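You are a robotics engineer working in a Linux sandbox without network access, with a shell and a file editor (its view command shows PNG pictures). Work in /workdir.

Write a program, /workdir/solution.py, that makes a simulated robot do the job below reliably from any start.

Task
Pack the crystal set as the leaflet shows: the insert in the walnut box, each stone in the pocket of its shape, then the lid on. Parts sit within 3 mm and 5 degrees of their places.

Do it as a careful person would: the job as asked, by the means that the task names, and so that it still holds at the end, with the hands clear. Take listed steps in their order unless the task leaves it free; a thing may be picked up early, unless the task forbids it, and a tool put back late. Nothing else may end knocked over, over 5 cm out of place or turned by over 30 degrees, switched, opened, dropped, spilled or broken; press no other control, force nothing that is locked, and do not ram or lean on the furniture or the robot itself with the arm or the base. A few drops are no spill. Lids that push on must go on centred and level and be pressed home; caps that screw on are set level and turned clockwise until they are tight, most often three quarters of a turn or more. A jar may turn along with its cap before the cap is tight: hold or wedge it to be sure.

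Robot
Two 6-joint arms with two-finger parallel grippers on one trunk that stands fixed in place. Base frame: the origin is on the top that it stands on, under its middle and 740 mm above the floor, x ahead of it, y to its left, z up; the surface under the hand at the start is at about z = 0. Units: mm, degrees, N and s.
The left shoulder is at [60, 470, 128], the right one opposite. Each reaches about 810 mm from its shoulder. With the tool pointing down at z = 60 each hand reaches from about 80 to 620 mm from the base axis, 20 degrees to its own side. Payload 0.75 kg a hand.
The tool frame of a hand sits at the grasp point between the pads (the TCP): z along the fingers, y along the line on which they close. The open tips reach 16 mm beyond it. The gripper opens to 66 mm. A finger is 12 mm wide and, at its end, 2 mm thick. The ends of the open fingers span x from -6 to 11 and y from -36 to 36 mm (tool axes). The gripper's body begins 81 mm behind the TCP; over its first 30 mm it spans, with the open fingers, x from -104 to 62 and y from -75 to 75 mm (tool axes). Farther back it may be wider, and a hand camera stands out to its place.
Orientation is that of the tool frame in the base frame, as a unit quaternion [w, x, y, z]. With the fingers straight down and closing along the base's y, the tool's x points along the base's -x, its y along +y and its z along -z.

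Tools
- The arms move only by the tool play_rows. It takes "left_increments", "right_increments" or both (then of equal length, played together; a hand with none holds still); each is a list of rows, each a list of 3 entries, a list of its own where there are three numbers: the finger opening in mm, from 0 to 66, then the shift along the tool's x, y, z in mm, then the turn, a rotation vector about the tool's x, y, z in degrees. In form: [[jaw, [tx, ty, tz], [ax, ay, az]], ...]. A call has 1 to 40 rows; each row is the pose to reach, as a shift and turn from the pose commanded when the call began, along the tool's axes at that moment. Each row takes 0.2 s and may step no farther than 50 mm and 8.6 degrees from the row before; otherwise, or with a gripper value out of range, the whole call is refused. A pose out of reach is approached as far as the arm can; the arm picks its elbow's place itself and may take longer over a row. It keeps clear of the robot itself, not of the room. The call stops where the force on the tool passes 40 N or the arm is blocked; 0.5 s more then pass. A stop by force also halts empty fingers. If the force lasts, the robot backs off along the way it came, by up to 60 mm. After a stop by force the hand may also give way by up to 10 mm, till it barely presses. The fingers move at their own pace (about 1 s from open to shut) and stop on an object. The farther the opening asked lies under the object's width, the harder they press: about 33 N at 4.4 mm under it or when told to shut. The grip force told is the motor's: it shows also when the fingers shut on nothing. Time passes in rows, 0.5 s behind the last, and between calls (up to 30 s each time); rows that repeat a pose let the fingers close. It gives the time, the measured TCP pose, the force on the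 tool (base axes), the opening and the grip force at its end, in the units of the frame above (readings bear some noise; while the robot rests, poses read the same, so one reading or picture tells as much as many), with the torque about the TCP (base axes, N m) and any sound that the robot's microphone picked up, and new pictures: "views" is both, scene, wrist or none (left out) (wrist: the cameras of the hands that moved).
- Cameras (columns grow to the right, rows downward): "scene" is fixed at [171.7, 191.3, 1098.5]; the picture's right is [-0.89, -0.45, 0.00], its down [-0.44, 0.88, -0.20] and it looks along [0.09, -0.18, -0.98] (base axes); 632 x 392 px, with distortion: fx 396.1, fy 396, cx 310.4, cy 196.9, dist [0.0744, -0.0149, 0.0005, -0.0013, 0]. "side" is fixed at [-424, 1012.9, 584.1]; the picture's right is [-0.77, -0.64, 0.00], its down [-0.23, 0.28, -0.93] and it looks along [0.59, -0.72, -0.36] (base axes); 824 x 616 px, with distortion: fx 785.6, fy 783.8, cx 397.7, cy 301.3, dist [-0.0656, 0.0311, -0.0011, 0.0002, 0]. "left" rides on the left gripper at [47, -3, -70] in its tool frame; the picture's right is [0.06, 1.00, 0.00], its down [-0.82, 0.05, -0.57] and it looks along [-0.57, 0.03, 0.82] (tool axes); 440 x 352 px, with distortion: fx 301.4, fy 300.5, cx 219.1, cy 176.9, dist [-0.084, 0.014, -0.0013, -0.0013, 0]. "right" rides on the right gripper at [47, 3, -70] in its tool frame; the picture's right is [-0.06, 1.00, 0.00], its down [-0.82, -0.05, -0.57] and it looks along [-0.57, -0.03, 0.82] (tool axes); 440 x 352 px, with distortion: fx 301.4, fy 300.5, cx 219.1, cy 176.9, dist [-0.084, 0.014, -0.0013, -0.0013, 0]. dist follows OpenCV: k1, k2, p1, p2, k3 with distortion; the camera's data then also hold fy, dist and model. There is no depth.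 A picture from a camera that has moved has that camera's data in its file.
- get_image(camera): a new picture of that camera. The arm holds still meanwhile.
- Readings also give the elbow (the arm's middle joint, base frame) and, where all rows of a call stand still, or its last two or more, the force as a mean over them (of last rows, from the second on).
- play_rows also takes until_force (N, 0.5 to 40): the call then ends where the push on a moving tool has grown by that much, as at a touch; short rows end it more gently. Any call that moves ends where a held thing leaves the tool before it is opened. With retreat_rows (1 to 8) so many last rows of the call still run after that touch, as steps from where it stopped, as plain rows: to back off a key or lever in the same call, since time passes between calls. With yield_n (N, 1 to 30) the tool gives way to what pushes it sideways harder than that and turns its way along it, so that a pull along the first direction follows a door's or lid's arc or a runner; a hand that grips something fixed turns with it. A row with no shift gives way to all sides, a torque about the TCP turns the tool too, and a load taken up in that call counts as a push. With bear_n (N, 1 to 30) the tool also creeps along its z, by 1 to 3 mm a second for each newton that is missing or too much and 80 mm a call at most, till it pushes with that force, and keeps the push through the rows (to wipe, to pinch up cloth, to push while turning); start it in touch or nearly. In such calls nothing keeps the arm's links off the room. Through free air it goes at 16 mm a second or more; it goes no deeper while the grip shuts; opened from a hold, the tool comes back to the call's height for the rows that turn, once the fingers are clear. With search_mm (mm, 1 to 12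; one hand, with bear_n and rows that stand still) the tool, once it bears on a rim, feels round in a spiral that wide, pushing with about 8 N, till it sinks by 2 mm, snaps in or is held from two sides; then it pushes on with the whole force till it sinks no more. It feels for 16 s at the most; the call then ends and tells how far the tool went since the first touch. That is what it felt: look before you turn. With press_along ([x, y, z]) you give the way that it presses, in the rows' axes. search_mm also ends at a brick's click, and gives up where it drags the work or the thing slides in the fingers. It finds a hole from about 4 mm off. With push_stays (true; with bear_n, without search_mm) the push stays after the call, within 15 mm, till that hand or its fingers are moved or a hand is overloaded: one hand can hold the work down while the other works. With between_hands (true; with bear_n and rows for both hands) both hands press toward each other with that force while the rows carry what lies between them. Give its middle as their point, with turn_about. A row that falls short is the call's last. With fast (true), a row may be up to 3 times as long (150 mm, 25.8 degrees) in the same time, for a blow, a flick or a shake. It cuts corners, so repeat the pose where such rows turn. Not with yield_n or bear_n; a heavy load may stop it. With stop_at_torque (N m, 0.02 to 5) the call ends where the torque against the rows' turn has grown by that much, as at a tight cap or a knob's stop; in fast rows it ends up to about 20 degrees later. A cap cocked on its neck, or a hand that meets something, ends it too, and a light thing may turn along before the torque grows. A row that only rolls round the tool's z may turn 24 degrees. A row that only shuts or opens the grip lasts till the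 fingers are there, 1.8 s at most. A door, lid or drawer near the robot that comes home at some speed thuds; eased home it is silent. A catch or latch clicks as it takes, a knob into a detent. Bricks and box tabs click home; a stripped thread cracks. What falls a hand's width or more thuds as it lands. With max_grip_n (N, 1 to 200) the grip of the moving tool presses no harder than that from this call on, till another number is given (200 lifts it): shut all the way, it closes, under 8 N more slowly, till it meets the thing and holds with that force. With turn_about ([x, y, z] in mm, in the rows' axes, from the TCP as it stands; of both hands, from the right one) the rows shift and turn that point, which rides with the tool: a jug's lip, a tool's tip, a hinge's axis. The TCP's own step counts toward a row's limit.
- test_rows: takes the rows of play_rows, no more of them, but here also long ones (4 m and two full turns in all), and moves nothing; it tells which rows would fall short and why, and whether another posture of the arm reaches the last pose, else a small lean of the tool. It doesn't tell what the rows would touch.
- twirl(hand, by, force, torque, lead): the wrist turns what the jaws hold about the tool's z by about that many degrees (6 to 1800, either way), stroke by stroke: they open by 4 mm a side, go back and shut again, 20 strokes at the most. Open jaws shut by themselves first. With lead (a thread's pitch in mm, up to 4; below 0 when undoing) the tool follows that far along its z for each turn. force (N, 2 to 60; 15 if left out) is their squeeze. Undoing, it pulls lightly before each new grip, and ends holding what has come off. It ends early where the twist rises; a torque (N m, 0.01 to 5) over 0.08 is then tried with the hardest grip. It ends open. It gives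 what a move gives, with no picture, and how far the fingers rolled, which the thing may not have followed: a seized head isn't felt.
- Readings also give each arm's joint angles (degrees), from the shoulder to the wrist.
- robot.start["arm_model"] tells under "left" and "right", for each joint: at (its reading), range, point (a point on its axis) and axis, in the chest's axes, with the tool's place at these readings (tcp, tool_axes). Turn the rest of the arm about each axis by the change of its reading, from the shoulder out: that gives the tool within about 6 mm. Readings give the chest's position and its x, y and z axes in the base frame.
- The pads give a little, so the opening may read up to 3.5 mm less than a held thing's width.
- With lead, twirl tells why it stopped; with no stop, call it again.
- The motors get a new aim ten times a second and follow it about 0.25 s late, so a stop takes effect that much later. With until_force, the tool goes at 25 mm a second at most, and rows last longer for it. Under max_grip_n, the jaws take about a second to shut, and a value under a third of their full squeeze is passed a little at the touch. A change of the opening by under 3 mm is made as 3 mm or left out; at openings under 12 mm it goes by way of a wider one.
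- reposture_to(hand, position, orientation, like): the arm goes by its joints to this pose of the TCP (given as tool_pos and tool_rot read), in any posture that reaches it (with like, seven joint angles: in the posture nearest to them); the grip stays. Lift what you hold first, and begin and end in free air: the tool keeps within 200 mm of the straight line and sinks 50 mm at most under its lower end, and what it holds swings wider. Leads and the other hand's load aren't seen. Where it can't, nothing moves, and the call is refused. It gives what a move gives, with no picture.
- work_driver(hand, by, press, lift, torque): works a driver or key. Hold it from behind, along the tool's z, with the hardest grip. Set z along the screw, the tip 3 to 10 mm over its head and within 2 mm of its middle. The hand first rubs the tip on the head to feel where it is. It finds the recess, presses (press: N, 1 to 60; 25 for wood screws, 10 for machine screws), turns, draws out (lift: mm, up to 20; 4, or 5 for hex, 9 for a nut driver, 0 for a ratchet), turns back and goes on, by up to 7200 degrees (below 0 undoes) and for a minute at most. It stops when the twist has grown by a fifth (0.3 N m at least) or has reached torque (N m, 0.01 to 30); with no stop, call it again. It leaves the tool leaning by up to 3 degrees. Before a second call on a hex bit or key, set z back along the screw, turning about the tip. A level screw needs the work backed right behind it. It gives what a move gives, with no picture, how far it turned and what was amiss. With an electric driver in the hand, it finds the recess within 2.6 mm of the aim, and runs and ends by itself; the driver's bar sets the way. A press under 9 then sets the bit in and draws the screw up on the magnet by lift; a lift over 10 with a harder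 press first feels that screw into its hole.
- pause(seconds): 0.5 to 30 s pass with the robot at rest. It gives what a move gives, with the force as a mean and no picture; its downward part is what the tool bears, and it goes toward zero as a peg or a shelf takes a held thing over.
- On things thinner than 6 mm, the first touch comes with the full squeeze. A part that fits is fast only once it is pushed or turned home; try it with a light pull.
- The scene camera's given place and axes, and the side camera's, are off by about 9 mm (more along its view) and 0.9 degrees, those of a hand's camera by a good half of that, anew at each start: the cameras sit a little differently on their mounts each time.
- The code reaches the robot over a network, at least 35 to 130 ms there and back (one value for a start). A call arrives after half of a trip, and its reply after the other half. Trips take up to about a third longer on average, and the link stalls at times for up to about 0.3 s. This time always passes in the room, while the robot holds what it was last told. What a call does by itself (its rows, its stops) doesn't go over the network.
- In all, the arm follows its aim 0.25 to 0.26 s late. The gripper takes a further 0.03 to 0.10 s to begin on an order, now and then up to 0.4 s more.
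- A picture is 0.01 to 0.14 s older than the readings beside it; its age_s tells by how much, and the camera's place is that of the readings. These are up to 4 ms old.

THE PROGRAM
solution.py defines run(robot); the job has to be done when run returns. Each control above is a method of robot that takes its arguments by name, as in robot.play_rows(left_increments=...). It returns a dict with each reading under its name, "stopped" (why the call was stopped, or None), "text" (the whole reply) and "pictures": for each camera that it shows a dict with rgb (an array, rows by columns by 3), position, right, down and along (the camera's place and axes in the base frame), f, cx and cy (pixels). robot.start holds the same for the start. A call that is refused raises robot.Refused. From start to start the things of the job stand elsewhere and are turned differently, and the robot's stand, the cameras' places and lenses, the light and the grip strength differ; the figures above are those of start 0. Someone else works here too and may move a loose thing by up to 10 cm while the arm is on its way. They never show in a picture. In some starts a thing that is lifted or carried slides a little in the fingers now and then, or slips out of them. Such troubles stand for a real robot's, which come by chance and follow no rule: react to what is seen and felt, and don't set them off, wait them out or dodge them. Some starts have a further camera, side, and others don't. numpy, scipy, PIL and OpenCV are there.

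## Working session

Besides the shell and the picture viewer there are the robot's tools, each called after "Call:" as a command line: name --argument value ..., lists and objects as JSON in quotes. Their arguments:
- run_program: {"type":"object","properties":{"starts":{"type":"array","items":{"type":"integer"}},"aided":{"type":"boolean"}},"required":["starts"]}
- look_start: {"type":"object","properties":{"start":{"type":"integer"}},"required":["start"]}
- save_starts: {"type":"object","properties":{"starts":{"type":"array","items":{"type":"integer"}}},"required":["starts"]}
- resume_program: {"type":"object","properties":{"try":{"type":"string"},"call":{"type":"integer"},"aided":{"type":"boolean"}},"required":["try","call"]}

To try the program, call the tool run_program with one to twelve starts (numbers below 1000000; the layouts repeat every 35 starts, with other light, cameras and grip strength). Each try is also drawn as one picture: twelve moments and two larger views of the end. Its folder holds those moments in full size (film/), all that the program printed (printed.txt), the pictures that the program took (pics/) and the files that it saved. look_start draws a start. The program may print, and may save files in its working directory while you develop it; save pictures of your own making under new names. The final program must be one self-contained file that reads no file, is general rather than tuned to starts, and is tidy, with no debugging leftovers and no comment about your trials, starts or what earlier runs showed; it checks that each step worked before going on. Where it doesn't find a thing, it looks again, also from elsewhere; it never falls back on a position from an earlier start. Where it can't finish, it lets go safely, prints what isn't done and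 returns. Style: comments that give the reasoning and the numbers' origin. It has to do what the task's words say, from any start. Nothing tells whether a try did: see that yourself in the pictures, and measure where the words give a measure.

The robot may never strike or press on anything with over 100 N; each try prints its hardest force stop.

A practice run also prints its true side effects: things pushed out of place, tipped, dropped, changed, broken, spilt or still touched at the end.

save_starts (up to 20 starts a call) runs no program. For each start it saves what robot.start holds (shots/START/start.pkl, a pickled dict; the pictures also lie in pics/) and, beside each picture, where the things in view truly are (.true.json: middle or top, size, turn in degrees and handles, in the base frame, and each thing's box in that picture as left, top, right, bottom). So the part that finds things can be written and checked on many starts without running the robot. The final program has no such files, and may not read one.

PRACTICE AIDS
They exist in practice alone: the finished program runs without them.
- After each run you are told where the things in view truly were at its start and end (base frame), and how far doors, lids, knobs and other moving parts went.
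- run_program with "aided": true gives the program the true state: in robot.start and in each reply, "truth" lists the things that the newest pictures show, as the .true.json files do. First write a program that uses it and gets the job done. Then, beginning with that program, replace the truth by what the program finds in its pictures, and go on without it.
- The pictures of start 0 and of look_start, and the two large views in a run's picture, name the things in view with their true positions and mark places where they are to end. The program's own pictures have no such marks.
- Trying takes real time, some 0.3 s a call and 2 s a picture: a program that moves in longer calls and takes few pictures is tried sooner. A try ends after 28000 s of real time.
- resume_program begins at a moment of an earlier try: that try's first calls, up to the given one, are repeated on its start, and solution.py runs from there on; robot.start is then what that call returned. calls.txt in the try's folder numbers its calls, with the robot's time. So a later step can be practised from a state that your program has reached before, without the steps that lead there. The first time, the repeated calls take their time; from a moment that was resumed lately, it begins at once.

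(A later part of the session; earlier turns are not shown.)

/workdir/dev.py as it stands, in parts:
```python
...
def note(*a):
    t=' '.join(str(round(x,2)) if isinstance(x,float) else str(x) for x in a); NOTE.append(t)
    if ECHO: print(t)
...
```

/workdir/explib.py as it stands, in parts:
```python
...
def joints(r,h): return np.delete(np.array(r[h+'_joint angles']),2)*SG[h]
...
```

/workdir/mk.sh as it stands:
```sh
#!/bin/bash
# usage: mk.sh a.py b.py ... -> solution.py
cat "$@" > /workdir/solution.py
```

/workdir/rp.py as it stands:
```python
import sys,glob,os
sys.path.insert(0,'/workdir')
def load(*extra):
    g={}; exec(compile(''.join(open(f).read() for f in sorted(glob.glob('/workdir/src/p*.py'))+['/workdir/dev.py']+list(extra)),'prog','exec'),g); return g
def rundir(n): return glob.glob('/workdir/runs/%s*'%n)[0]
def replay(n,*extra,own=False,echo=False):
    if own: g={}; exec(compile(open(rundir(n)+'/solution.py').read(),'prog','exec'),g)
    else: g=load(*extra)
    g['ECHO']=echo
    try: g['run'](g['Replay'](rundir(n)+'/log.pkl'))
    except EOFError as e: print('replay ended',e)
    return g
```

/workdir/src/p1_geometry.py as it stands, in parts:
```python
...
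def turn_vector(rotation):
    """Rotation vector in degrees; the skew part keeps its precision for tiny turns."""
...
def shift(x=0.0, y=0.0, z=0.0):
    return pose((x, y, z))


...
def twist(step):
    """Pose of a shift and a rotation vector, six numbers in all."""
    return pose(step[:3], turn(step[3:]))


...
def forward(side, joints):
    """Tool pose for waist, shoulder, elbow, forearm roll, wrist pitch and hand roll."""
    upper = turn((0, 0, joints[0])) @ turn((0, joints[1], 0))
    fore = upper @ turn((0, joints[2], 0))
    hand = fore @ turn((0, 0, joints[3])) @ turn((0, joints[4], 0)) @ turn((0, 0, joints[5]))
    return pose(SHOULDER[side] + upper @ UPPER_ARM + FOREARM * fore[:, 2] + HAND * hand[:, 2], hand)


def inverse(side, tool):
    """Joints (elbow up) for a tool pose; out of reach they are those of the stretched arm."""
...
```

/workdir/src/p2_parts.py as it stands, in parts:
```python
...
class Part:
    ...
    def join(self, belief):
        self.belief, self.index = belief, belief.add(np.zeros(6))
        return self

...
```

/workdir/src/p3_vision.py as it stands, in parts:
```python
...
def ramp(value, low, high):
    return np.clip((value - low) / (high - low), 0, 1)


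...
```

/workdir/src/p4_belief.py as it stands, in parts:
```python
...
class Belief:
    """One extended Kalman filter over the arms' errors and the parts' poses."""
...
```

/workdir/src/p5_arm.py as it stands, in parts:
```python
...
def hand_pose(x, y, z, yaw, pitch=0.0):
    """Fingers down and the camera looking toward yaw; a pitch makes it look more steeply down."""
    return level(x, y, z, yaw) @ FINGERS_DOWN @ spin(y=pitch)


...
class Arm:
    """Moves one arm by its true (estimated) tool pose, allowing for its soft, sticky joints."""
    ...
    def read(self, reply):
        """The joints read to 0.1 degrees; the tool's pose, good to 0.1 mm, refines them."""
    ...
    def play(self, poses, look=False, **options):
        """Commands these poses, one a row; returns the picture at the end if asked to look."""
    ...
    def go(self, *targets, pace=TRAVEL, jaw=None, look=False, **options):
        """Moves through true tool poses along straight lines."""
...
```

```bash
cd /workdir && grep -n "" runs/007_start17/notes.txt | awk -F: '$1>215' | grep -v "fit[0-9]* c[0-9]* . \(box\|fingers\)" | cut -c1-330 | grep -v "   fit" | head -130; python3 - <<'E'
import pickle
L=pickle.load(open('/workdir/runs/007_start17/log.pkl','rb'))
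for i,(n,k,r) in enumerate(L):
    if r.get('stopped'): print(i,r['text'][:900]); break
print(L[5][2].keys())
E
```

```text
259:    settle pick 0 [-2.04 -2.84  0.98 -0.01  0.02 -0.08]
260:    settle pick 1 [-2.09 -2.29 -0.12 -0.07 -0.15  0.  ]
261:    settle pick 2 [-2.97 -2.12 -0.48 -0.01 -0.02 -0.11]
262:    settle pick 3 [-3.18 -1.73 -0.5   0.02  0.07 -0.1 ]
263:    settle pick 4 [-2.74 -0.48 -0.31  0.3  -0.03 -0.08]
264:    settle pick 5 [-2.77 -2.22  0.32 -0.19  0.02 -0.07]
266:  grip insert 46.2 14.1 [ 0.3 -0.5  0.8] [-0.88 -2.43  0.97 -0.11 -0.46 -0.23]
268:  inhand 46.2 [-1.15  0.02  1.09 -0.3   0.2  -0.2 ]
275:    settle hover 0 [-3.98 -1.22 -1.42  0.66 -0.45 -0.07]
276:    settle hover 1 [-5.   -1.15 -3.17  0.55 -0.19 -0.36]
277:    settle hover 2 [-5.   -1.15 -3.17  0.55 -0.19 -0.36]
278:    settle hover 3 [-5.   -1.16 -3.08  0.55 -0.19 -0.36]
279:    settle hover 4 [-5.   -1.16 -3.08  0.55 -0.19 -0.36]
280:    settle hover 5 [-5.01 -1.24 -2.95  0.48 -0.17 -0.35]
281:  down 17 [-5.06 -1.2  16.8   0.38 -0.24 -0.36] [ 1.8 -5.9  5.8] [0.26, 0.18, -0.01]
282:  down 14 [-4.91 -1.59 16.79  0.27 -0.24 -0.35] [ 1.2 -3.   3.6] [0.25, 0.08, 0.01]
283:  down 10 [-4.6  -1.92 16.74 -0.29 -0.34 -0.36] [-1.8  8.5  8.6] [-0.16, 0.01, 0.05]
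284:  down 5 [-4.51 -2.53 16.5  -0.41 -0.35 -0.36] [-2.3  7.2 17.8] [0.25, 0.16, 0.06]
285:  down 0 [-3.98 -4.03 15.16 -0.93 -0.57 -0.29] [-3.3  8.4 20.4] [0.25, 0.28, -0.01]
286:  down -3 [-3.57 -5.98 12.1  -1.5  -0.66 -0.26] [-3.5  9.8 20.5] [0.21, 0.08, 0.02]
288:  end [-3.58 -3.27 16.46 -0.04 -0.36 -0.26]
291:  insert [-0.5   0.09  4.02 -0.    0.01 -0.05]
294:  insert [-0.52  0.09  4.01 -0.    0.01 -0.06]
295:STONE amethyst 180
298:    settle pick 0 [ 0.91  0.74  0.17  0.09 -0.03  0.35]
299:    settle pick 1 [ 0.64 -0.17 -0.43  0.09  0.04 -0.23]
301:  grip amethyst 20.8 17.9 [ 1.3  1.  -0.1] [-0.09 -0.43 -0.77  0.04  0.01 -0.13]
303:  inhand 20.8 [-0.23 -0.12 -1.24 -0.48  0.83 -0.18]
310:    settle hover 0 [ 0.84  0.61  2.82 -0.08  0.15  0.09]
311:    settle hover 1 [ 1.7   0.44  2.16 -0.18 -0.32  0.03]
312:    settle hover 2 [ 1.68  0.52  2.18 -0.06 -0.15 -0.  ]
313:    settle hover 3 [ 1.71  0.5   2.2  -0.02 -0.16  0.05]
314:    settle hover 4 [ 1.82  0.55  2.15  0.02 -0.19  0.04]
315:    settle hover 5 [ 1.82  0.63  2.15  0.03 -0.19  0.04]
316:  down 6 [ 1.91  0.71 12.67  0.17 -0.25  0.03] [ 0.3 -6.1 22. ]
317:  down 3 [ 2.06  0.8  12.64  0.32 -0.35 -0.05] [-3.1 -9.4 29.7]
318:  STOP 84 stopped in row 2 (right hand): the force on the tool passed its limit at 44 N (the readings are from after the stop); the commanded pose is now the measured one
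319:  down 0 [ 2.27  0.95 12.77  0.84 -0.59 -0.12] [0.1 1.1 1.6]
320:  STOP 85 stopped in row 8 (right hand): the force on the tool passed its limit at 46 N (the readings are from after the stop); the commanded pose is now the measured one
321:  down -2 [ 2.72  1.23 12.99  1.07 -0.85  0.02] [-0.6  0.7  2. ]
324:  end [ 1.18 -2.7  13.04 -0.76 -0.82 -0.06]
327:  placed [ 0.  0.  0.  0. -0. -0.]
328:STONE diamond 180
331:    settle pick 0 [ 0.07 -0.58  0.58  0.24 -0.22 -0.15]
333:  grip diamond 18.8 17.8 [0.1 0.9 4.3] [-1.03 -0.61 -0.47  0.17 -0.02 -0.32]
335:  inhand 18.8 [-0.74  0.23 -0.2   0.27 -0.18 -0.36]
342:    settle hover 0 [ 3.01  2.81  5.68  0.73 -0.56  0.23]
343:    settle hover 1 [ 3.22  2.91  5.19  0.81 -0.62  0.03]
344:    settle hover 2 [ 3.2   2.8   4.79  0.83 -0.63 -0.47]
345:    settle hover 3 [ 3.13  2.9   4.6   0.88 -0.63  0.13]
346:    settle hover 4 [ 0.96  0.76  0.5   0.06 -0.07  0.12]
347:    settle hover 5 [ 0.81  0.62  0.39  0.08 -0.01  0.04]
348:  down 6 [ 1.33  1.42 10.65  0.52 -0.37  0.06] [ 1.4 -3.1 18.4]
349:  down 3 [ 1.42  1.51 10.73  0.76 -0.47  0.04] [ 0.6 -5.8 22.3]
350:  down 0 [ 1.56  1.76 10.57  0.94 -0.56  0.09] [ 0.4 -6.4 27.2]
351:  down -2 [ 1.61  1.83 10.62  1.1  -0.47  0.  ] [-1.4 -9.5 29.6]
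354:  end [ 1.8  -1.72 10.54 -0.46 -1.1   0.04]
355:  STOP 112 stopped in row 1 (right hand): the force on the tool passed its limit at 47 N (the readings are from after the stop); the commanded pose is now the measured one
358:  placed [ 0.  0.  0.  0. -0. -0.]
359:STONE oval 180
362:    settle pick 0 [-0.83 -0.32 -0.23 -0.15  0.04  0.03]
364:  grip oval 17.8 18.0 [ 0.5 -0.1  5.7] [-1.57 -0.59 -1.01  0.02  0.36 -0.28]
366:  inhand 17.8 [-1.79 -0.17 -0.76 -0.19  0.16 -0.02]
373:    settle hover 0 [ 0.52  0.43 -0.27  0.12 -0.02 -0.01]
374:    settle hover 1 [ 0.59  0.52 -0.21  0.16 -0.06 -0.  ]
375:    settle hover 2 [ 0.54  0.27 -0.28  0.11 -0.02 -0.12]
376:    settle hover 3 [ 0.66 -0.67 -0.24 -0.16 -0.04 -0.1 ]
377:    settle hover 4 [ 0.69 -0.64 -0.22 -0.18 -0.12 -0.04]
378:    settle hover 5 [ 0.65  0.51 -0.16  0.11 -0.16  0.27]
379:  down 6 [ 1.25  1.53 10.23  0.48 -0.38 -0.03] [ 1.8 -2.9 13.5]
380:  down 3 [ 1.36  1.59 10.02  0.53 -0.43 -0.02] [ 0.1 -5.6 21.3]
381:  down 0 [ 1.57  1.6   9.94  0.73 -0.52 -0.03] [-0.6 -7.1 26. ]
382:  down -2 [ 1.65  1.5   9.82  0.81 -0.56 -0.03] [-1.7 -7.7 30.1]
385:  end [ 1.57 -1.84  9.86 -0.57 -0.85 -0.05]
388:  placed [ 0.  0.  0.  0. -0. -0.]
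389:STONE heart 0
392:    settle pick 0 [-1.4   1.29 -0.89  0.32  0.27  0.16]
393:    settle pick 1 [-0.85  1.99 -1.05  0.59  0.12 -0.21]
394:    settle pick 2 [-1.7   0.63 -0.99  0.51  0.48 -0.25]
395:    settle pick 3 [-0.57  0.45 -0.27  0.47  0.19 -0.32]
397:  grip heart 26.7 18.3 [-1.  -0.1 -0.8] [ 0.19  1.35  0.3   0.26 -0.08 -0.18]
399:  inhand 26.7 [-0.74 -0.09  0.54  0.17  0.06 -0.68]
406:    settle hover 0 [ 0.66 -0.07  0.02 -0.2  -0.13 -0.15]
407:    settle hover 1 [ 0.78  0.13 -0.27 -0.07 -0.22 -0.08]
408:    settle hover 2 [ 0.58  0.15 -0.27 -0.06 -0.15 -0.15]
409:    settle hover 3 [ 0.23  0.18 -0.2  -0.04 -0.06 -0.18]
410:  down 6 [ 0.54  0.84  9.92  0.45 -0.17  0.11] [-1.4 -1.9 14.8]
411:  down 3 [ 0.49  0.79  9.81  0.45 -0.18 -0.15] [-0.5 -4.5 18. ]
412:  down 0 [ 0.8   1.64  9.53  0.68 -0.23 -0.26] [-1.7 -5.5 19.1]
413:  down -2 [ 0.68  1.67  7.2   0.94 -0.33 -0.09] [-1.6 -4.4 18.8]
416:  end [-1.6   0.61  7.11  0.36  0.94 -0.07]
419:  placed [ 0.  0.  0. -0.  0. -0.]
420:STONE star 120
423:    settle pick 0 [-1.07  0.34  1.04  0.56 -0.06 -0.03]
424:    settle pick 1 [-0.95  0.56 -0.43  0.03  0.15 -0.11]
425:    settle pick 2 [ 0.6   0.19  0.34  0.09  0.07 -0.1 ]
427:  grip star 29.7 17.4 [0.9 1.  0.4] [ 1.1   1.18  1.37  0.15 -0.22  0.03]
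429:  inhand 29.7 [ 0.93  0.04  1.21  0.62 -0.27  0.66]
436:    settle hover 0 [ 4.35  3.42  7.21  0.98 -0.27 -0.12]
437:    settle hover 1 [ 4.53  3.53  6.97  1.03 -0.46 -0.4 ]
438:    settle hover 2 [ 4.84  3.78  6.92  1.14 -0.62 -0.14]
439:    settle hover 3 [ 4.91  3.77  6.89  1.27 -0.62 -0.34]
440:    settle hover 4 [ 5.08  3.51  6.57  1.22 -0.63 -0.46]
441:    settle hover 5 [ 4.95  3.26  6.51  1.15 -0.63 -0.41]
442:  down 6 [ 5.28  3.48 16.75  1.24 -0.66  0.21] [ 3.3 -1.2 17.7]
443:  down 3 [ 6.49  5.51 14.57  1.88 -0.94 -0.37] [ 3.5  2.1 14.8]
444:  down 0 [ 6.23  4.26 11.95  1.83 -0.77 -0.51] [ 4.6  2.2 14.9]
445:  down -2 [ 6.21  3.8  11.68  1.78 -0.79 -0.56] [ 4.8  2.7 19.8]
448:  end [ 6.94 -0.12 11.73  1.14 -1.55 -0.61]
451:  placed [-0. -0.  0. -0. -0. -0.]
452:STONE drop 0
455:    settle pick 0 [-0.34 -0.59 -1.11 -0.1   0.52 -0.05]
456:    settle pick 1 [-0.62 -0.4   1.24  0.39 -0.3  -0.15]
457:    settle pick 2 [-1.72 -0.65 -0.89  0.04  0.31 -0.14]
458:    settle pick 3 [-1.42 -0.5  -0.92  0.03  0.36 -0.16]
459:    settle pick 4 [-0.25 -0.1  -0.29 -0.    0.2  -0.14]
461:  grip drop 20.1 17.8 [ 1.1  0.5 -0.6] [ 0.71  0.56  0.51  0.14  0.04 -0.18]
463:  inhand 20.1 [ 0.31 -0.03  0.96  0.41  0.58  0.81]
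470:    settle hover 0 [ 5.18  1.35  6.39  0.94 -0.54  0.03]
471:    settle hover 1 [ 5.22  1.26  6.37  0.96 -0.44 -0.28]
472:    settle hover 2 [ 5.28  1.07  6.33  0.92 -0.42 -0.39]
473:    settle hover 3 [ 5.22  0.91  6.26  0.88 -0.37 -0.4 ]
474:    settle hover 4 [ 5.31  0.83  6.26  0.87 -0.37 -0.41]
475:    settle hover 5 [ 5.32  0.76  6.17  0.85 -0.36 -0.41]
476:  down 6 [ 5.51  0.78 16.17  0.88 -0.37 -0.58] [ 4.6 -1.7 19.3]
477:  down 3 [ 6.93  1.11 14.4   1.12 -0.47 -0.59] [ 3.4 -2.2 17.3]
478:  down 0 [ 7.61  1.64 13.84  1.31 -0.55 -0.61] [ 3.6 -3.6 17.6]
479:  down -2 [ 7.99  2.38 11.01  1.67 -0.67 -0.67] [ 2.4 -4.3 20.4]
482:  end [-2.17  7.72 11.26  0.68  1.69 -0.75]
485:  placed [-0.  0.  0. -0.  0.  0.]
84 time: 164.1
left_tool_pos: [234.2, 396.5, 220.1]
left_tool_rot: [0.002, 0.22, 0.975, -0.016]
left_force: [-0.5, -0.1, 0.7]
left_torque: [0.04, 0.03, 0.05]
left_grip_width: 60.4
left_grip_force: 0.0
left_joint angles: [21.0, -32.8, 0.0, 121.4, 1.8, 91.0, -4.5]
left_elbow: [-45.1, 509.9, 412.8]
right_tool_pos: [226.4, -159.6, 54.6]
right_tool_rot: [0.007, -0.679, 0.734, 0.008]
right_force: [0.1, 1.1, 1.6]
right_torque: [-0.05, 0.06, 0.02]
right_grip_width: 20.8
right_grip_force: 17.9
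right_joint angles: [61.4, 7.3, 0.0, 115.8, 0.7, 55.9, -24.6]
right_elbow: [105.9, -384.9, 418.1]
right joints allow a turn about the tool's z of: [200.0, -150.0]
chest position: [0.1, 0.1, 128.0]
chest axes: [[1.0, 0.0, 0.0], [0.0, 1.0, 0.0], [0.0, 0.0, 1.0]]
stops so far: 1, the hardest at 44 N
stopped in row 2 (right hand): the force on the tool passed its limit at 44 N (the readings are from after the stop
dict_keys(['stopped', 'text', 'time', 'left_tool_pos', 'left_tool_rot', 'left_force', 'left_mean force', 'left_torque', 'left_grip_width', 'left_grip_force', 'left_joint angles', 'left_elbow', 'right_tool_pos', 'right_tool_rot', 'right_force', 'right_mean force', 'right_torque', 'right_grip_width', 'right_grip_force', 'right_joint angles', 'right_elbow', "left joints allow a turn about the tool's z of", 'chest position', 'chest axes', 'truth', 'pictures'])
```

View /workdir/start0/pics/000_side.png

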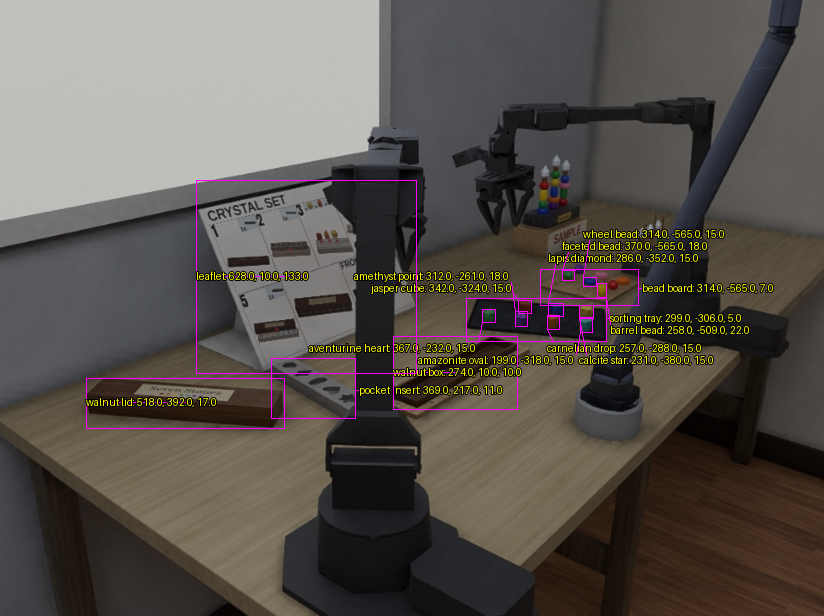

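```bash
cd /workdir && cat > j1.py <<'E'
import sys,pickle,numpy as np
from rp import *
g=load(); globals().update({k:v for k,v in g.items() if k not in('load','run')})
def trace(n,side):
    L=pickle.load(open(rundir(n)+'/log.pkl','rb'))
    class R: start=L[0][2]
    a=Arm(R,side,Belief()); C=forward(side,a.joints); out=[]
    for i,(nm,k,r) in enumerate(L[1:],1):
        if side+'_tool_pos' not in r: continue
        a.read(r); rows=k.get(side+'_increments')
        if rows:
            C=C@twist(np.r_[rows[-1][1],rows[-1][2]])
            if r.get('stopped'): C=forward(side,a.joints)
        out.append((i,len(rows or []),inverse(side,C),a.joints.copy(),r['time'],np.array(r[side+'_force'])))
    return out
if __name__=='__main__':
    T=trace(sys.argv[1],sys.argv[2]); lo,hi=int(sys.argv[3]),int(sys.argv[4])
    f=lambda v:' '.join('%6.2f'%x for x in v)
    for p,q in zip(T,T[1:]):
        if lo<=q[0]<=hi: print('%3d %2d'%q[:2],'dC',f(q[2]-p[2]),'|dJ',f(q[3]-p[3]),'|e',f(q[3]-q[2]),'|%.1f'%(q[4]-p[4]))
E
python3 j1.py 007 left 30 52; python3 j1.py 007 right 115 150
```

```text
 30  9 dC -37.19  17.76  11.15   0.99 -27.62 -66.16 |dJ -37.36  16.84  10.98   1.43 -27.61 -66.17 |e   0.40  -1.22   0.01  -0.09   0.04   0.62 |4.3
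 31  3 dC  -0.05   5.57   4.90  -0.88 -10.28  -0.17 |dJ  -0.65   5.31   4.92  -0.44 -10.38  -1.15 |e  -0.21  -1.47   0.03   0.36  -0.05  -0.36 |1.2
 32  5 dC  -0.07   3.86   2.22   0.00  -5.94  -0.12 |dJ   0.04   4.22   1.78  -0.07  -5.57   0.11 |e  -0.09  -1.12  -0.41   0.29   0.31  -0.12 |1.6
 33  2 dC   0.01  -0.85   0.14   0.28  -0.11   0.02 |dJ  -0.04   0.01   0.27   0.16  -0.42  -0.22 |e  -0.14  -0.25  -0.28   0.16   0.00  -0.37 |1.0
 34  1 dC   0.00  -0.44   0.03  -0.18   0.36   0.00 |dJ  -0.08   0.03   0.06  -0.12   0.03   0.10 |e  -0.22   0.22  -0.24   0.23  -0.33  -0.27 |0.7
 35  1 dC   0.00  -0.22  -0.06  -0.02   0.08   0.00 |dJ   0.05  -0.03   0.04  -0.08   0.07   0.10 |e  -0.17   0.41  -0.15   0.16  -0.34  -0.17 |0.8
 36  2 dC   0.00  -0.07  -0.39   0.46   0.03   0.00 |dJ   0.05  -0.06   0.02   0.31   0.23  -0.18 |e  -0.12   0.42   0.26   0.02  -0.14  -0.36 |1.0
 37  2 dC   0.00  -0.01  -0.33  -0.45  -0.39   0.00 |dJ   0.03  -0.08  -0.07  -0.42  -0.23   0.30 |e  -0.09   0.35   0.52   0.05   0.02  -0.06 |0.9
 38  2 dC   0.00   0.81   0.05   0.76   0.22   0.01 |dJ   0.05  -0.00  -0.18   0.39   0.02   0.06 |e  -0.04  -0.47   0.29  -0.31  -0.18   0.00 |1.0
 39  2 dC   0.00   0.00   0.00   0.00   0.00   0.00 |dJ  -0.01   0.01  -0.03   0.19   0.01  -0.01 |e  -0.05  -0.45   0.26  -0.12  -0.17  -0.01 |0.9
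 40  2 dC  -0.00   0.00   0.00  -0.00   0.00   0.00 |dJ  -0.07  -0.00  -0.01   0.09  -0.02  -0.38 |e  -0.12  -0.46   0.25  -0.03  -0.19  -0.39 |1.8
 41  8 dC   0.00  -5.24  -3.29  -0.20   7.18  -0.47 |dJ   0.02  -4.09  -3.06  -0.08   7.03  -0.40 |e  -0.10   0.69   0.49   0.09  -0.33  -0.32 |2.2
 42 20 dC  12.81   9.67 -14.45  -0.93   5.79  72.57 |dJ  12.88   8.36 -14.91  -1.01   5.96  72.22 |e  -0.03  -0.62   0.03   0.00  -0.17  -0.67 |4.6
 43  9 dC   0.09   0.69  -0.80  -0.34   1.24  40.60 |dJ   0.16   0.26  -0.32  -0.69   1.18  41.11 |e   0.05  -1.04   0.51  -0.35  -0.23  -0.16 |2.4
 44 19 dC -26.51  41.79 -65.65   1.11  23.74 -26.72 |dJ -26.56  41.98 -65.40   1.66  23.60 -26.85 |e  -0.01  -0.86   0.77   0.21  -0.37  -0.28 |4.3
 45  3 dC  -0.22   0.71   4.22  -0.94  -4.61   0.24 |dJ  -0.29   0.83   3.20  -0.29  -3.99   0.04 |e  -0.07  -0.74  -0.26   0.86   0.25  -0.49 |1.3
 46  2 dC  -0.03   0.57   1.67   0.05  -2.34  -0.02 |dJ  -0.02   0.84   1.19  -0.00  -2.00  -0.00 |e  -0.06  -0.47  -0.75   0.80   0.59  -0.47 |0.9
 47  5 dC   0.03  -1.50   0.17  -0.08  -0.24   0.08 |dJ   0.02  -0.03   0.39  -0.29  -0.38   0.37 |e  -0.07   1.01  -0.53   0.59   0.45  -0.18 |1.6
 48  1 dC   0.00  -0.01   0.01  -0.01  -0.02   0.01 |dJ   0.00   0.00   0.00   0.00   0.00   0.00 |e  -0.07   1.02  -0.54   0.60   0.47  -0.19 |0.8
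 49  1 dC   0.00  -0.00   0.00  -0.00  -0.00   0.00 |dJ   0.00  -0.01  -0.00  -0.00   0.01  -0.00 |e  -0.07   1.01  -0.54   0.60   0.47  -0.19 |0.8
 50  1 dC   0.00  -0.00  -0.00   0.00   0.00  -0.00 |dJ   0.00   0.00   0.00   0.00   0.00   0.00 |e  -0.07   1.01  -0.54   0.60   0.47  -0.19 |0.7
 51  1 dC   0.00   0.00  -0.00   0.00   0.00  -0.00 |dJ   0.01  -0.05   0.06  -0.04  -0.07   0.01 |e  -0.05   0.97  -0.49   0.56   0.40  -0.18 |0.8
 52  1 dC   0.00  -0.00   0.01  -0.00  -0.01   0.00 |dJ  -0.02  -0.01   0.07   0.06  -0.05  -0.02 |e  -0.08   0.96  -0.42   0.62   0.36  -0.19 |0.7
115  7 dC -19.39 -27.28  31.99   0.19  -3.46 -22.04 |dJ -19.11 -28.03  30.89   0.40  -3.29 -22.02 |e   0.32   0.28  -0.13   0.17  -0.52   0.30 |2.0
116  3 dC  -0.14   5.40   5.68  -0.42  -8.64  -0.08 |dJ  -0.56   3.97   5.91  -0.03  -8.32  -0.72 |e  -0.10  -1.15   0.11   0.57  -0.20  -0.34 |1.2
117  3 dC   0.45   5.33   5.04  -0.05 -10.40   1.05 |dJ   0.71   5.55   4.81  -0.34 -10.30   1.19 |e   0.16  -0.94  -0.13   0.28  -0.09  -0.20 |1.2
118  5 dC  -0.43   3.84   2.28   0.27  -6.17  -0.27 |dJ  -0.17   3.92   2.22  -0.02  -6.14   0.11 |e   0.42  -0.85  -0.19  -0.02  -0.06   0.17 |1.5
119  2 dC  -0.00   0.00   0.00  -0.00   0.00  -0.00 |dJ  -0.01   0.18   0.03  -0.02  -0.10   0.00 |e   0.41  -0.67  -0.16  -0.04  -0.16   0.17 |1.0
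120  2 dC  -0.00  -0.00   0.00  -0.00   0.00  -0.00 |dJ  -0.24  -0.02   0.07   0.50  -0.05  -0.27 |e   0.16  -0.69  -0.08   0.46  -0.20  -0.09 |2.2
121  8 dC   0.03  -6.37  -3.54   0.01   7.94   0.13 |dJ  -0.11  -5.14  -2.69   0.06   7.73  -0.04 |e   0.02   0.54   0.77   0.51  -0.41  -0.27 |2.2
122  2 dC   0.72  -3.69  -2.79  -0.48   6.14   0.88 |dJ   0.59  -3.83  -2.59  -0.57   5.80   1.00 |e  -0.11   0.39   0.96   0.43  -0.76  -0.14 |0.9
123 15 dC  21.81  35.53 -41.23   0.08   7.82  58.72 |dJ  21.81  34.40 -41.29  -0.42   7.91  58.61 |e  -0.11  -0.74   0.90  -0.07  -0.67  -0.25 |3.6
124  3 dC  -0.21   1.32   3.14   0.55  -4.48  -0.16 |dJ  -0.02   1.47   1.79   0.21  -3.52   0.25 |e   0.08  -0.60  -0.45  -0.41   0.29   0.16 |1.2
125  2 dC  -0.15   0.89   0.95   0.08  -1.71  -0.46 |dJ  -0.15   0.58   0.96   0.32  -1.76  -0.41 |e   0.07  -0.92  -0.45  -0.18   0.24   0.21 |1.0
126  2 dC   0.14  -0.50  -0.01  -0.12   0.64   0.24 |dJ   0.01  -0.02   0.01  -0.02  -0.04   0.01 |e  -0.06  -0.43  -0.43  -0.07  -0.45  -0.02 |1.0
127  1 dC   0.08  -0.22  -0.03  -0.03   0.14   0.13 |dJ  -0.02   0.01   0.01   0.02   0.05   0.10 |e  -0.16  -0.21  -0.39  -0.02  -0.54  -0.05 |0.7
128  1 dC   0.06  -0.19  -0.10  -0.09   0.03  -0.18 |dJ  -0.00   0.02  -0.03  -0.14   0.26   0.03 |e  -0.21   0.00  -0.33  -0.07  -0.31   0.16 |0.8
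129  1 dC   0.03  -0.20   0.03   0.23  -0.55  -0.16 |dJ   0.05  -0.01   0.00  -0.10  -0.01   0.04 |e  -0.20   0.20  -0.35  -0.40   0.23   0.36 |0.8
130  1 dC   0.01  -0.11   0.02   0.08  -0.17  -0.09 |dJ   0.02  -0.02   0.02   0.09  -0.28  -0.33 |e  -0.19   0.29  -0.36  -0.40   0.12   0.12 |0.7
131  1 dC  -0.01  -0.05   0.01   0.03   0.62   0.51 |dJ  -0.01  -0.01   0.04   0.03  -0.09   0.41 |e  -0.19   0.33  -0.33  -0.40  -0.59   0.03 |0.8
132  5 dC   0.00   1.71   0.39   0.01  -1.41  -0.46 |dJ   0.02  -0.06   0.10  -0.08  -0.40  -0.08 |e  -0.17  -1.44  -0.62  -0.50   0.42   0.41 |1.6
133  2 dC  -0.05   0.29   0.24  -0.01  -0.50  -0.06 |dJ   0.01  -0.01   0.06  -0.04  -0.11   0.01 |e  -0.11  -1.74  -0.80  -0.52   0.81   0.48 |0.9
134  2 dC  -0.08   0.26   0.23  -0.01  -0.49  -0.02 |dJ  -0.03  -0.12   0.21   0.00  -0.31  -0.01 |e  -0.06  -2.12  -0.82  -0.50   0.99   0.48 |1.0
135  1 dC   0.02   0.18   0.15  -0.00  -0.33  -0.01 |dJ  -0.01  -0.06   0.12  -0.01  -0.15  -0.00 |e  -0.09  -2.36  -0.85  -0.51   1.17   0.49 |0.7
136  2 dC   0.00  -0.00   0.00   0.00   0.00   0.00 |dJ  -0.02  -0.01   0.00   0.01  -0.03  -0.01 |e  -0.11  -2.37  -0.85  -0.50   1.13   0.47 |1.0
137  3 dC  -0.00   0.00   0.00  -0.00   0.00  -0.00 |dJ  -0.01   0.05   0.01   0.22  -0.89  -0.38 |e  -0.12  -2.32  -0.83  -0.28   0.24   0.10 |1.4
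138 10 dC   0.01  -6.00  -5.81  -0.00   8.20  -0.02 |dJ   0.15  -2.05  -4.73   0.11   7.98   0.05 |e   0.01   1.63   0.24  -0.18   0.02   0.17 |2.6
139  2 dC   0.00  -1.76  -6.46  -0.00   8.94   0.03 |dJ   0.09  -2.18  -5.79  -0.00   8.10   0.23 |e   0.10   1.21   0.91  -0.17  -0.82   0.37 |0.9
140 14 dC -53.09 -13.46  18.68  -0.43  -4.85   6.35 |dJ -53.26 -15.38  18.68   0.57  -4.36   5.43 |e  -0.08  -0.71   0.91   0.82  -0.34  -0.55 |3.4
141  4 dC   0.36   4.68   4.96  -0.24  -7.46   0.17 |dJ   0.15   4.76   4.04  -0.07  -7.13   0.16 |e  -0.29  -0.63  -0.02   0.99  -0.00  -0.56 |1.4
142  3 dC  -0.13   3.77   4.49  -0.03  -8.34  -1.26 |dJ  -0.02   3.95   4.24  -0.01  -7.95  -1.02 |e  -0.18  -0.46  -0.26   1.01   0.39  -0.32 |1.2
143  5 dC  -0.18   2.72   1.87   0.07  -4.78   0.57 |dJ   0.02   2.67   1.94   0.02  -4.89   0.17 |e   0.02  -0.51  -0.20   0.96   0.28  -0.72 |1.6
144  4 dC  -0.14  -0.74  -0.69  -0.00   0.01   0.02 |dJ  -0.04   0.01   0.02   0.29  -0.25   0.15 |e   0.12   0.24   0.51   1.26   0.02  -0.59 |1.3
145  2 dC  -0.01  -0.55  -0.17   0.01   0.76   0.01 |dJ  -0.18   0.01  -0.04   0.00   0.39  -0.15 |e  -0.05   0.80   0.65   1.25  -0.35  -0.75 |1.0
146  2 dC   0.08  -0.37  -0.04  -0.00  -0.59  -0.01 |dJ  -0.01  -0.07  -0.07  -0.14  -0.13   0.14 |e  -0.14   1.10   0.62   1.12   0.11  -0.60 |1.0
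147  2 dC   0.00   0.00  -0.00  -0.00   0.00   0.00 |dJ   0.00  -0.02  -0.01   0.00  -0.05   0.00 |e  -0.14   1.08   0.60   1.12   0.06  -0.60 |0.9
148  2 dC  -0.00   0.00   0.00   0.00  -0.00  -0.00 |dJ   0.19  -0.01  -0.10  -0.28  -0.02   0.23 |e   0.05   1.07   0.50   0.84   0.04  -0.37 |1.8
149  7 dC   0.02  -3.52  -2.34   0.07   6.10   0.02 |dJ   0.01  -3.33  -2.01   0.08   5.69  -0.03 |e   0.04   1.26   0.83   0.84  -0.36  -0.41 |1.9
150  2 dC   0.25  -2.94  -2.30  -0.04   5.06   0.36 |dJ  -0.05  -2.97  -2.13   0.05   5.02   0.15 |e  -0.27   1.23   0.99   0.93  -0.40  -0.63 |1.0
```

```bash
cd /workdir
cat > x3.py <<'E'
BAND=np.array([[.08,.6,.3,.15,.15,.15],[-.08,-.5,-.15,-.15,-.15,-.15]])
def servo(a,goal,mode,rows=1):
    d=inverse(a.side,goal)-a.joints
    if mode>=1:
        here=forward(a.side,a.joints)[:3,3]
        J=np.array([(forward(a.side,a.joints+.01*u)[:3,3]-here)/.01 for u in np.eye(6)[:3]]).T
        d=np.r_[solve(J,goal[:3,3]-here),0,0,0]
    lag=a.joints-a.command
    slack=np.where(d>0,np.maximum(lag-BAND[1],0),np.minimum(lag-BAND[0],0))
    aim=a.command+d+.6*slack*ramp(abs(d),.02,.08)
    a.play([forward(a.side,a.command+(aim-a.command)*(k+1)/rows) for k in range(rows)])
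def experiment(robot):
    b=Belief(); L,R=Arm(robot,'left',b),Arm(robot,'right',b); rng=np.random.default_rng(1)
    for a,o in((R,L),(L,R)):
        o.go(hand_pose(240,400*o.sign,220,-20*o.sign))
        res={0:[],1:[],2:[]}
        for rep in range(30):
            mode=rep%3
            G=hand_pose(rng.uniform(224,274),a.sign*rng.uniform(0,160),90,rng.choice([-90,0,-45])*a.sign); z=4
            a.go(shift(z=50)@G@shift(*rng.normal(0,10,2))); a.go(shift(z=10)@G,pace=12)
            E=lambda: forward(a.side,a.joints)[:3,3]-G[:3,3]
            for n in range(12):
                e=E(); h=max(1.2,e[2]-2.5)
                if norm(e[:2])<.4 and e[2]<1.8: break
                servo(a,shift(z=min(h,e[2]-.15) if e[2]>.8 else h)@G,mode)
            e0=E(); servo(a,shift(z=-1.5)@G,mode,3 if mode==2 else 1); e1=E(); servo(a,shift(z=-5)@G,mode); e2=E()
            note(a.side,mode,n,e0,e1,e2,turn_vector(forward(a.side,a.joints)[:3,:3]@G[:3,:3].T)); res[mode].append((n,norm(e0[:2]),norm(e1[:2]),norm(e2[:2])))
        for m in res: print(a.side,m,np.array(res[m]).mean(0),np.array(res[m]).max(0))
E
./mk.sh src/p*.py dev.py x3.py
```

```text
(no output)
```

Call:
run_program --starts '[3]' --aided true

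```text
start 3: the program ran to its end; ended at 720 s after 680 calls; force stops 0; side effects: none; picture: runs/008_start3/film.png
truly, at the start (base frame, mm): pocket insert middle [327.0, 84.0, 11.0], turned -89.0 degrees; jasper cube middle [355.0, -275.0, 15.0], turned -71.0 degrees; carnelian drop middle [290.0, -208.0, 15.0], turned -16.0 degrees; calcite star middle [230.0, -283.0, 15.0], turned -76.0 degrees; aventurine heart middle [414.0, -200.0, 15.0], turned -121.0 degrees; amazonite oval middle [225.0, -213.0, 15.0], turned -26.0 degrees; lapis diamond middle [292.0, -279.0, 15.0], turned -111.0 degrees; amethyst point middle [352.0, -205.0, 18.0], turned -66.0 degrees; walnut lid middle [353.0, 429.0, 17.0], turned -60.0 degrees; sorting tray middle [322.0, -242.0, 5.0], turned -86.0 degrees; walnut box middle [224.0, 60.0, 10.0], turned -90.0 degrees; leaflet middle [578.0, 60.0, 133.0], turned -90.0 degrees; barrel bead middle [208.0, -459.0, 22.0], turned -90.0 degrees; faceted bead middle [320.0, -515.0, 18.0], turned -90.0 degrees; wheel bead middle [264.0, -515.0, 15.0], turned -90.0 degrees; bead board middle [264.0, -515.0, 7.0], turned -90.0 degrees
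truly, at the end (base frame, mm): pocket insert middle [327.0, 84.0, 11.0], turned -89.0 degrees; jasper cube middle [355.0, -275.0, 15.0], turned -71.0 degrees; carnelian drop middle [290.0, -208.0, 15.0], turned -16.0 degrees; calcite star middle [230.0, -283.0, 15.0], turned -76.0 degrees; aventurine heart middle [414.0, -200.0, 15.0], turned -121.0 degrees; amazonite oval middle [225.0, -213.0, 15.0], turned -26.0 degrees; lapis diamond middle [292.0, -279.0, 15.0], turned -111.0 degrees; amethyst point middle [352.0, -205.0, 18.0], turned -66.0 degrees; walnut lid middle [353.0, 429.0, 17.0], turned -60.0 degrees; walnut box middle [224.0, 60.0, 10.0], turned -90.0 degrees; barrel bead middle [208.0, -459.0, 22.0], turned -90.0 degrees; round bead middle [208.0, -515.0, 19.0], turned -90.0 degrees; wheel bead middle [264.0, -515.0, 15.0], turned -90.0 degrees; bead board middle [264.0, -515.0, 7.0], turned -90.0 degrees; faceted bead middle [320.0, -515.0, 18.0], turned -90.0 degrees; wheel bead middle [208.0, -571.0, 15.0], turned -90.0 degrees
right 0 [8.8  0.54 0.93 0.9 ] [11.    1.59  1.54  1.44]
right 1 [7.5  0.33 0.53 0.76] [11.    0.68  1.29  1.86]
right 2 [5.9  0.25 0.69 0.72] [10.    0.38  1.25  1.18]
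left 0 [7.   0.42 0.81 0.78] [11.    0.96  1.65  1.5 ]
left 1 [6.6  0.35 0.79 0.58] [11.    0.69  1.4   1.08]
left 2 [6.9  0.27 0.67 0.65] [11.    0.38  1.66  1.14]
calls 681 pics 1 real 524 sim 720.2
```

```bash
cd /workdir && cut -c1-140 runs/008_start3/notes.txt | awk '$2>0' | head -24; python3 j1.py 008 right 14 44
```

```text
right 1 7 [0.18 0.04 0.29] [ 0.14 -0.11  0.26] [ 0.04  0.03 -3.39] [-1.63  0.71  0.37]
right 2 5 [-0.11  0.36  1.03] [0.26 1.22 1.64] [ 0.05  0.74 -3.81] [-1.64  0.43 -0.26]
right 1 4 [-0.01 -0.    1.4 ] [-0.3   0.71 -1.49] [-0.35  0.86 -3.27] [-1.33  0.11  0.51]
right 2 10 [0.2  0.21 0.95] [-0.58 -0.44  0.48] [-0.76 -0.86 -4.95] [-1.8   1.27 -0.14]
right 1 6 [0.24 0.16 0.84] [0.55 0.55 0.87] [ 0.09  0.56 -2.04] [-1.31  0.53  0.65]
right 2 5 [-0.33  0.16  0.21] [-0.39  0.05 -0.09] [-0.4  -0.33 -3.78] [-1.64  0.41  0.56]
right 1 8 [0.23 0.2  0.21] [ 0.25 -0.1   0.14] [ 0.2  -1.01 -3.12] [-1.63  0.6   0.55]
right 2 4 [0.07 0.18 1.31] [-0.22 -0.3  -2.22] [-0.6  -0.64 -5.19] [-1.87  0.85  0.61]
right 1 4 [-0.1   0.04  1.49] [ 0.05  0.28 -2.63] [ 0.12  0.57 -4.51] [-1.39  0.41 -0.32]
right 2 3 [-0.3  -0.06  0.78] [ 0.08  0.96 -0.21] [ 0.21  0.9  -4.22] [-1.57  0.8  -0.13]
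right 1 10 [-0.08 -0.35  0.41] [ 0.09 -0.11  0.49] [ 0.19  0.47 -1.77] [-1.27  0.31  0.49]
right 2 7 [-0.14 -0.07  0.29] [-0.09 -0.05  0.24] [ 0.02 -0.16 -0.01] [-1.08  0.51 -0.08]
right 1 3 [-0.36 -0.13  0.43] [-0.48  0.24 -0.92] [-0.15  0.81 -5.14] [-1.39  0.44  0.52]
right 2 4 [-0.07 -0.08  0.55] [-0.12  0.89 -0.6 ] [-0.15  0.56 -4.98] [-1.51  0.47  0.03]
right 1 11 [-0.2   0.55  0.63] [-0.65 -0.43 -0.08] [-0.61 -0.6  -2.12] [-1.63  0.42  0.22]
right 2 6 [-0.17 -0.21  0.82] [0.3  0.63 0.84] [ 0.32  0.38 -3.39] [-1.39  0.33  0.27]
right 1 11 [-0.1   0.67  1.29] [-1.13 -0.62  0.2 ] [-1.32 -1.31 -3.43] [-1.59  0.69  0.68]
right 2 7 [-0.11 -0.02  1.67] [0.25 0.93 1.71] [ 0.47  1.08 -2.62] [-1.28  0.53  0.61]
right 1 11 [0.27 0.27 1.3 ] [0.27 0.02 0.8 ] [ 0.29  0.31 -1.03] [-0.89  0.25 -0.07]
right 2 8 [0.28 0.2  1.  ] [ 0.56 -0.11  0.71] [ 0.31 -0.43 -3.33] [-1.51  0.79  0.39]
left 1 4 [-0.21 -0.12  0.92] [-0.22 -0.24 -0.11] [-0.2  -0.48 -5.82] [ 1.77  0.52 -0.32]
left 2 5 [-0.16 -0.16  0.27] [-0.12 -0.07  0.19] [-0.23 -0.2  -2.98] [1.49 0.62 0.09]
left 1 7 [ 0.16  0.02 -0.23] [-0.02  0.43 -0.26] [-0.13 -0.06 -2.06] [ 1.09  0.25 -0.21]
left 2 8 [-0.12 -0.28  0.71] [-0.14 -0.31  1.33] [-0.16 -0.19 -2.92] [ 1.53  0.7  -0.29]
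 14  1 dC  -0.03   0.48  -0.29  -0.00   0.00  -0.00 |dJ  -0.02   0.30  -0.02   0.01  -0.14  -0.01 |e   0.45  -0.73   0.34  -0.44   0.33   0.37 |0.8
 15  1 dC  -0.02   0.42  -0.07  -0.00   0.00   0.00 |dJ  -0.04   0.19  -0.03  -0.03  -0.30  -0.01 |e   0.43  -0.96   0.38  -0.47   0.04   0.36 |0.8
 16  1 dC   0.11   0.24   0.46  -0.00   0.00  -0.00 |dJ   0.02   0.44  -0.07   0.02  -0.00  -0.05 |e   0.34  -0.76  -0.14  -0.45   0.03   0.30 |0.8
 17  1 dC   0.01  -0.93   0.20  -0.00   0.00  -0.00 |dJ  -0.00  -0.03   0.07  -0.00  -0.08  -0.00 |e   0.33   0.14  -0.27  -0.45  -0.05   0.30 |0.8
 18  1 dC   0.01  -0.49   0.19  -0.00   0.00  -0.00 |dJ  -0.04   0.04  -0.02  -0.00   0.36  -0.02 |e   0.27   0.67  -0.48  -0.45   0.31   0.28 |0.8
 19  1 dC   0.19  -0.08  -0.18  -0.00  -0.00  -0.00 |dJ  -0.02  -0.02   0.07   0.13  -0.22  -0.09 |e   0.06   0.73  -0.23  -0.33   0.09   0.19 |0.8
 20  1 dC   0.02   1.01  -0.01   0.00  -0.00   0.00 |dJ  -0.00  -0.03   0.04  -0.00  -0.02  -0.00 |e   0.03  -0.31  -0.17  -0.33   0.07   0.19 |0.8
 21  1 dC   0.03   0.97  -0.39   0.00   0.00  -0.00 |dJ   0.03   0.58  -0.06  -0.02  -0.05   0.02 |e   0.03  -0.70   0.16  -0.35   0.03   0.21 |0.7
 22  8 dC   2.85  -4.91  -7.00   0.01   8.13  48.31 |dJ   2.81  -2.87  -6.80   0.15   8.06  47.90 |e  -0.01   1.35   0.36  -0.22  -0.05  -0.20 |2.2
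 23  7 dC   0.56   3.10   7.29   0.02  -8.11   0.65 |dJ   0.63   0.93   6.59  -0.31  -8.08   1.18 |e   0.06  -0.83  -0.34  -0.54  -0.02   0.34 |2.0
 24  1 dC   0.10   0.27   0.14  -0.00   0.00  -0.00 |dJ   0.11   0.40   0.26   0.01  -0.08   0.15 |e   0.07  -0.70  -0.21  -0.53  -0.10   0.49 |0.8
 25  1 dC  -0.06   0.47  -0.44   0.00  -0.00   0.00 |dJ   0.00   0.37  -0.01   0.03   0.09  -0.00 |e   0.13  -0.80   0.22  -0.50  -0.02   0.48 |0.8
 26  1 dC  -0.07   0.53  -0.28   0.00   0.00  -0.00 |dJ  -0.02   0.43  -0.06  -0.01   0.02  -0.00 |e   0.19  -0.90   0.43  -0.51   0.00   0.48 |0.8
 27  1 dC  -0.05   0.20  -0.19  -0.00  -0.00  -0.00 |dJ  -0.02   0.27  -0.02   0.02  -0.03  -0.01 |e   0.22  -0.83   0.60  -0.50  -0.03   0.47 |0.8
 28  1 dC  -0.04  -0.94  -0.15   0.00   0.00   0.00 |dJ   0.02  -0.02  -0.20  -0.05  -0.00  -0.05 |e   0.28   0.09   0.55  -0.54  -0.03   0.42 |0.8
 29  3 dC  -0.04   0.73   0.01  -0.00   0.00   0.00 |dJ  -0.01   0.04  -0.19   0.04   0.02   0.01 |e   0.31  -0.59   0.35  -0.51  -0.01   0.43 |1.2
 30  1 dC  -0.04   0.90   0.42   0.00   0.00   0.00 |dJ   0.01   0.80   0.01  -0.02  -0.03   0.05 |e   0.36  -0.70  -0.05  -0.53  -0.04   0.48 |0.8
 31  8 dC   1.15   4.10 -17.26  -0.03  11.13  45.95 |dJ   0.71   4.11 -16.59   0.18  10.73  45.35 |e  -0.09  -0.69   0.61  -0.32  -0.44  -0.12 |2.2
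 32  5 dC   0.12   2.49   4.98   0.02  -6.97   0.12 |dJ   0.10   2.54   3.88   0.01  -6.24   0.21 |e  -0.11  -0.64  -0.48  -0.33   0.29  -0.03 |1.5
 33  1 dC   0.05   0.07   0.39   0.14  -0.56  -0.19 |dJ   0.11   0.19   0.13   0.00  -0.32   0.10 |e  -0.05  -0.52  -0.74  -0.47   0.53   0.26 |0.9
 34  1 dC  -0.10   0.01   0.48   0.14  -0.59  -0.19 |dJ  -0.01   0.07   0.51   0.01  -0.62  -0.01 |e   0.04  -0.46  -0.71  -0.59   0.51   0.44 |0.7
 35  1 dC  -0.05   0.16   0.30   0.12  -0.49  -0.18 |dJ   0.02   0.02   0.53  -0.10  -0.61  -0.19 |e   0.11  -0.60  -0.48  -0.81   0.39   0.43 |0.8
 36  1 dC  -0.06   0.18  -0.59   0.22  -0.06   0.01 |dJ   0.02   0.05   0.07   0.49  -0.28  -0.12 |e   0.19  -0.72   0.18  -0.54   0.16   0.30 |0.8
 37  1 dC  -0.08   0.13  -0.25  -0.68   0.39   0.40 |dJ  -0.03   0.17  -0.04  -0.39   0.09   0.31 |e   0.24  -0.69   0.39  -0.25  -0.14   0.21 |0.8
 38  1 dC  -0.05   0.13   0.45   0.12  -0.49  -0.18 |dJ  -0.09   0.01   0.02  -0.07  -0.19   0.02 |e   0.20  -0.81  -0.03  -0.44   0.16   0.42 |0.8
 39  1 dC   0.08   0.35   0.52   0.19  -0.71  -0.21 |dJ  -0.00   0.31   0.40  -0.00  -0.93   0.00 |e   0.11  -0.84  -0.15  -0.63  -0.05   0.62 |0.8
 40 16 dC   3.94   1.66 -14.28  -0.22  12.29 -86.27 |dJ   3.84   1.97 -13.70  -0.18  12.34 -86.22 |e   0.01  -0.53   0.42  -0.59  -0.01   0.67 |3.8
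 41  6 dC  -1.92   2.06   5.42  -0.06  -7.08  -1.72 |dJ  -1.55   1.84   4.81  -0.02  -7.01  -2.08 |e   0.38  -0.76  -0.19  -0.56   0.05   0.31 |1.8
 42  1 dC   0.09   0.39  -0.43   0.00   0.00   0.00 |dJ  -0.02   0.49  -0.03   0.02  -0.01  -0.01 |e   0.28  -0.66   0.21  -0.53   0.04   0.30 |0.8
 43  1 dC   0.13   0.41  -0.21  -0.00   0.00   0.00 |dJ  -0.03   0.48   0.01   0.02  -0.10  -0.02 |e   0.12  -0.59   0.44  -0.51  -0.05   0.28 |0.7
 44  1 dC   0.16   0.21  -0.14   0.00  -0.00   0.00 |dJ   0.01   0.10  -0.07  -0.02   0.00   0.01 |e  -0.03  -0.70   0.50  -0.53  -0.05   0.29 |0.8
```

```bash
cd /workdir && cat > j2.py <<'E'
from j1 import *
for run,side,lo,hi in(('008','right',1,340),('008','left',341,680)):
    T=[t for t in trace(run,side) if lo<=t[0]<=hi]
    A=[];B=[];dn=[]
    for p,q in zip(T,T[1:]):
        P=forward(side,q[3]); J=np.array([(forward(side,q[3]+.01*u)[:3,3]-P[:3,3])/np.radians(.01) for u in np.eye(6)])
        A.append(q[3]-q[2]); B.append(J@q[5]/1000)
        dz=P[2,3]-forward(side,p[3])[2,3]
        if -4<dz<-1: dn.append(np.r_[q[5],P[:3,3]-forward(side,q[2])[:3,3]])
    A=np.array(A);B=np.array(B);dn=np.array(dn)
    print(side,'lag mean',A.mean(0),'pct5',np.percentile(A,3,0),'pct95',np.percentile(A,97,0))
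    for j in range(3):
        c=np.polyfit(A[:,j],B[:,j],1); print('  j',j,'Nm/deg',c,'res',np.std(B[:,j]-np.polyval(c,A[:,j])))
    print('  descending F, lag mm: mean',dn.mean(0),'std',dn.std(0))
E
python3 j2.py
```

```text
right lag mean [ 0.09 -0.26  0.01 -0.44  0.11  0.26] pct5 [-0.18 -1.03 -0.59 -0.74 -0.24 -0.1 ] pct95 [ 0.43  1.31  0.62 -0.17  0.48  0.65]
  j 0 Nm/deg [ 0.46 -0.04] res 0.2241523281108849
  j 1 Nm/deg [0.27 0.03] res 0.551101690633174
  j 2 Nm/deg [2.29 0.09] res 0.603665862405653
  descending F, lag mm: mean [-0.43 -1.05  0.66  0.98 -0.49  5.13] std [1.25 2.44 1.01 1.3  1.41 2.45]
left lag mean [-0.05 -0.27 -0.04  0.28 -0.02 -0.17] pct5 [-0.27 -1.04 -0.63 -0.12 -0.41 -0.57] pct95 [0.22 1.48 0.54 0.52 0.45 0.35]
  j 0 Nm/deg [0.23 0.03] res 0.21271114190761908
  j 1 Nm/deg [ 0.21 -0.08] res 0.4688225538980271
  j 2 Nm/deg [2.02 0.11] res 0.6207057832232787
  descending F, lag mm: mean [-0.4   0.95  0.82  0.92 -0.24  4.9 ] std [1.13 2.23 0.84 0.9  1.21 3.16]
```

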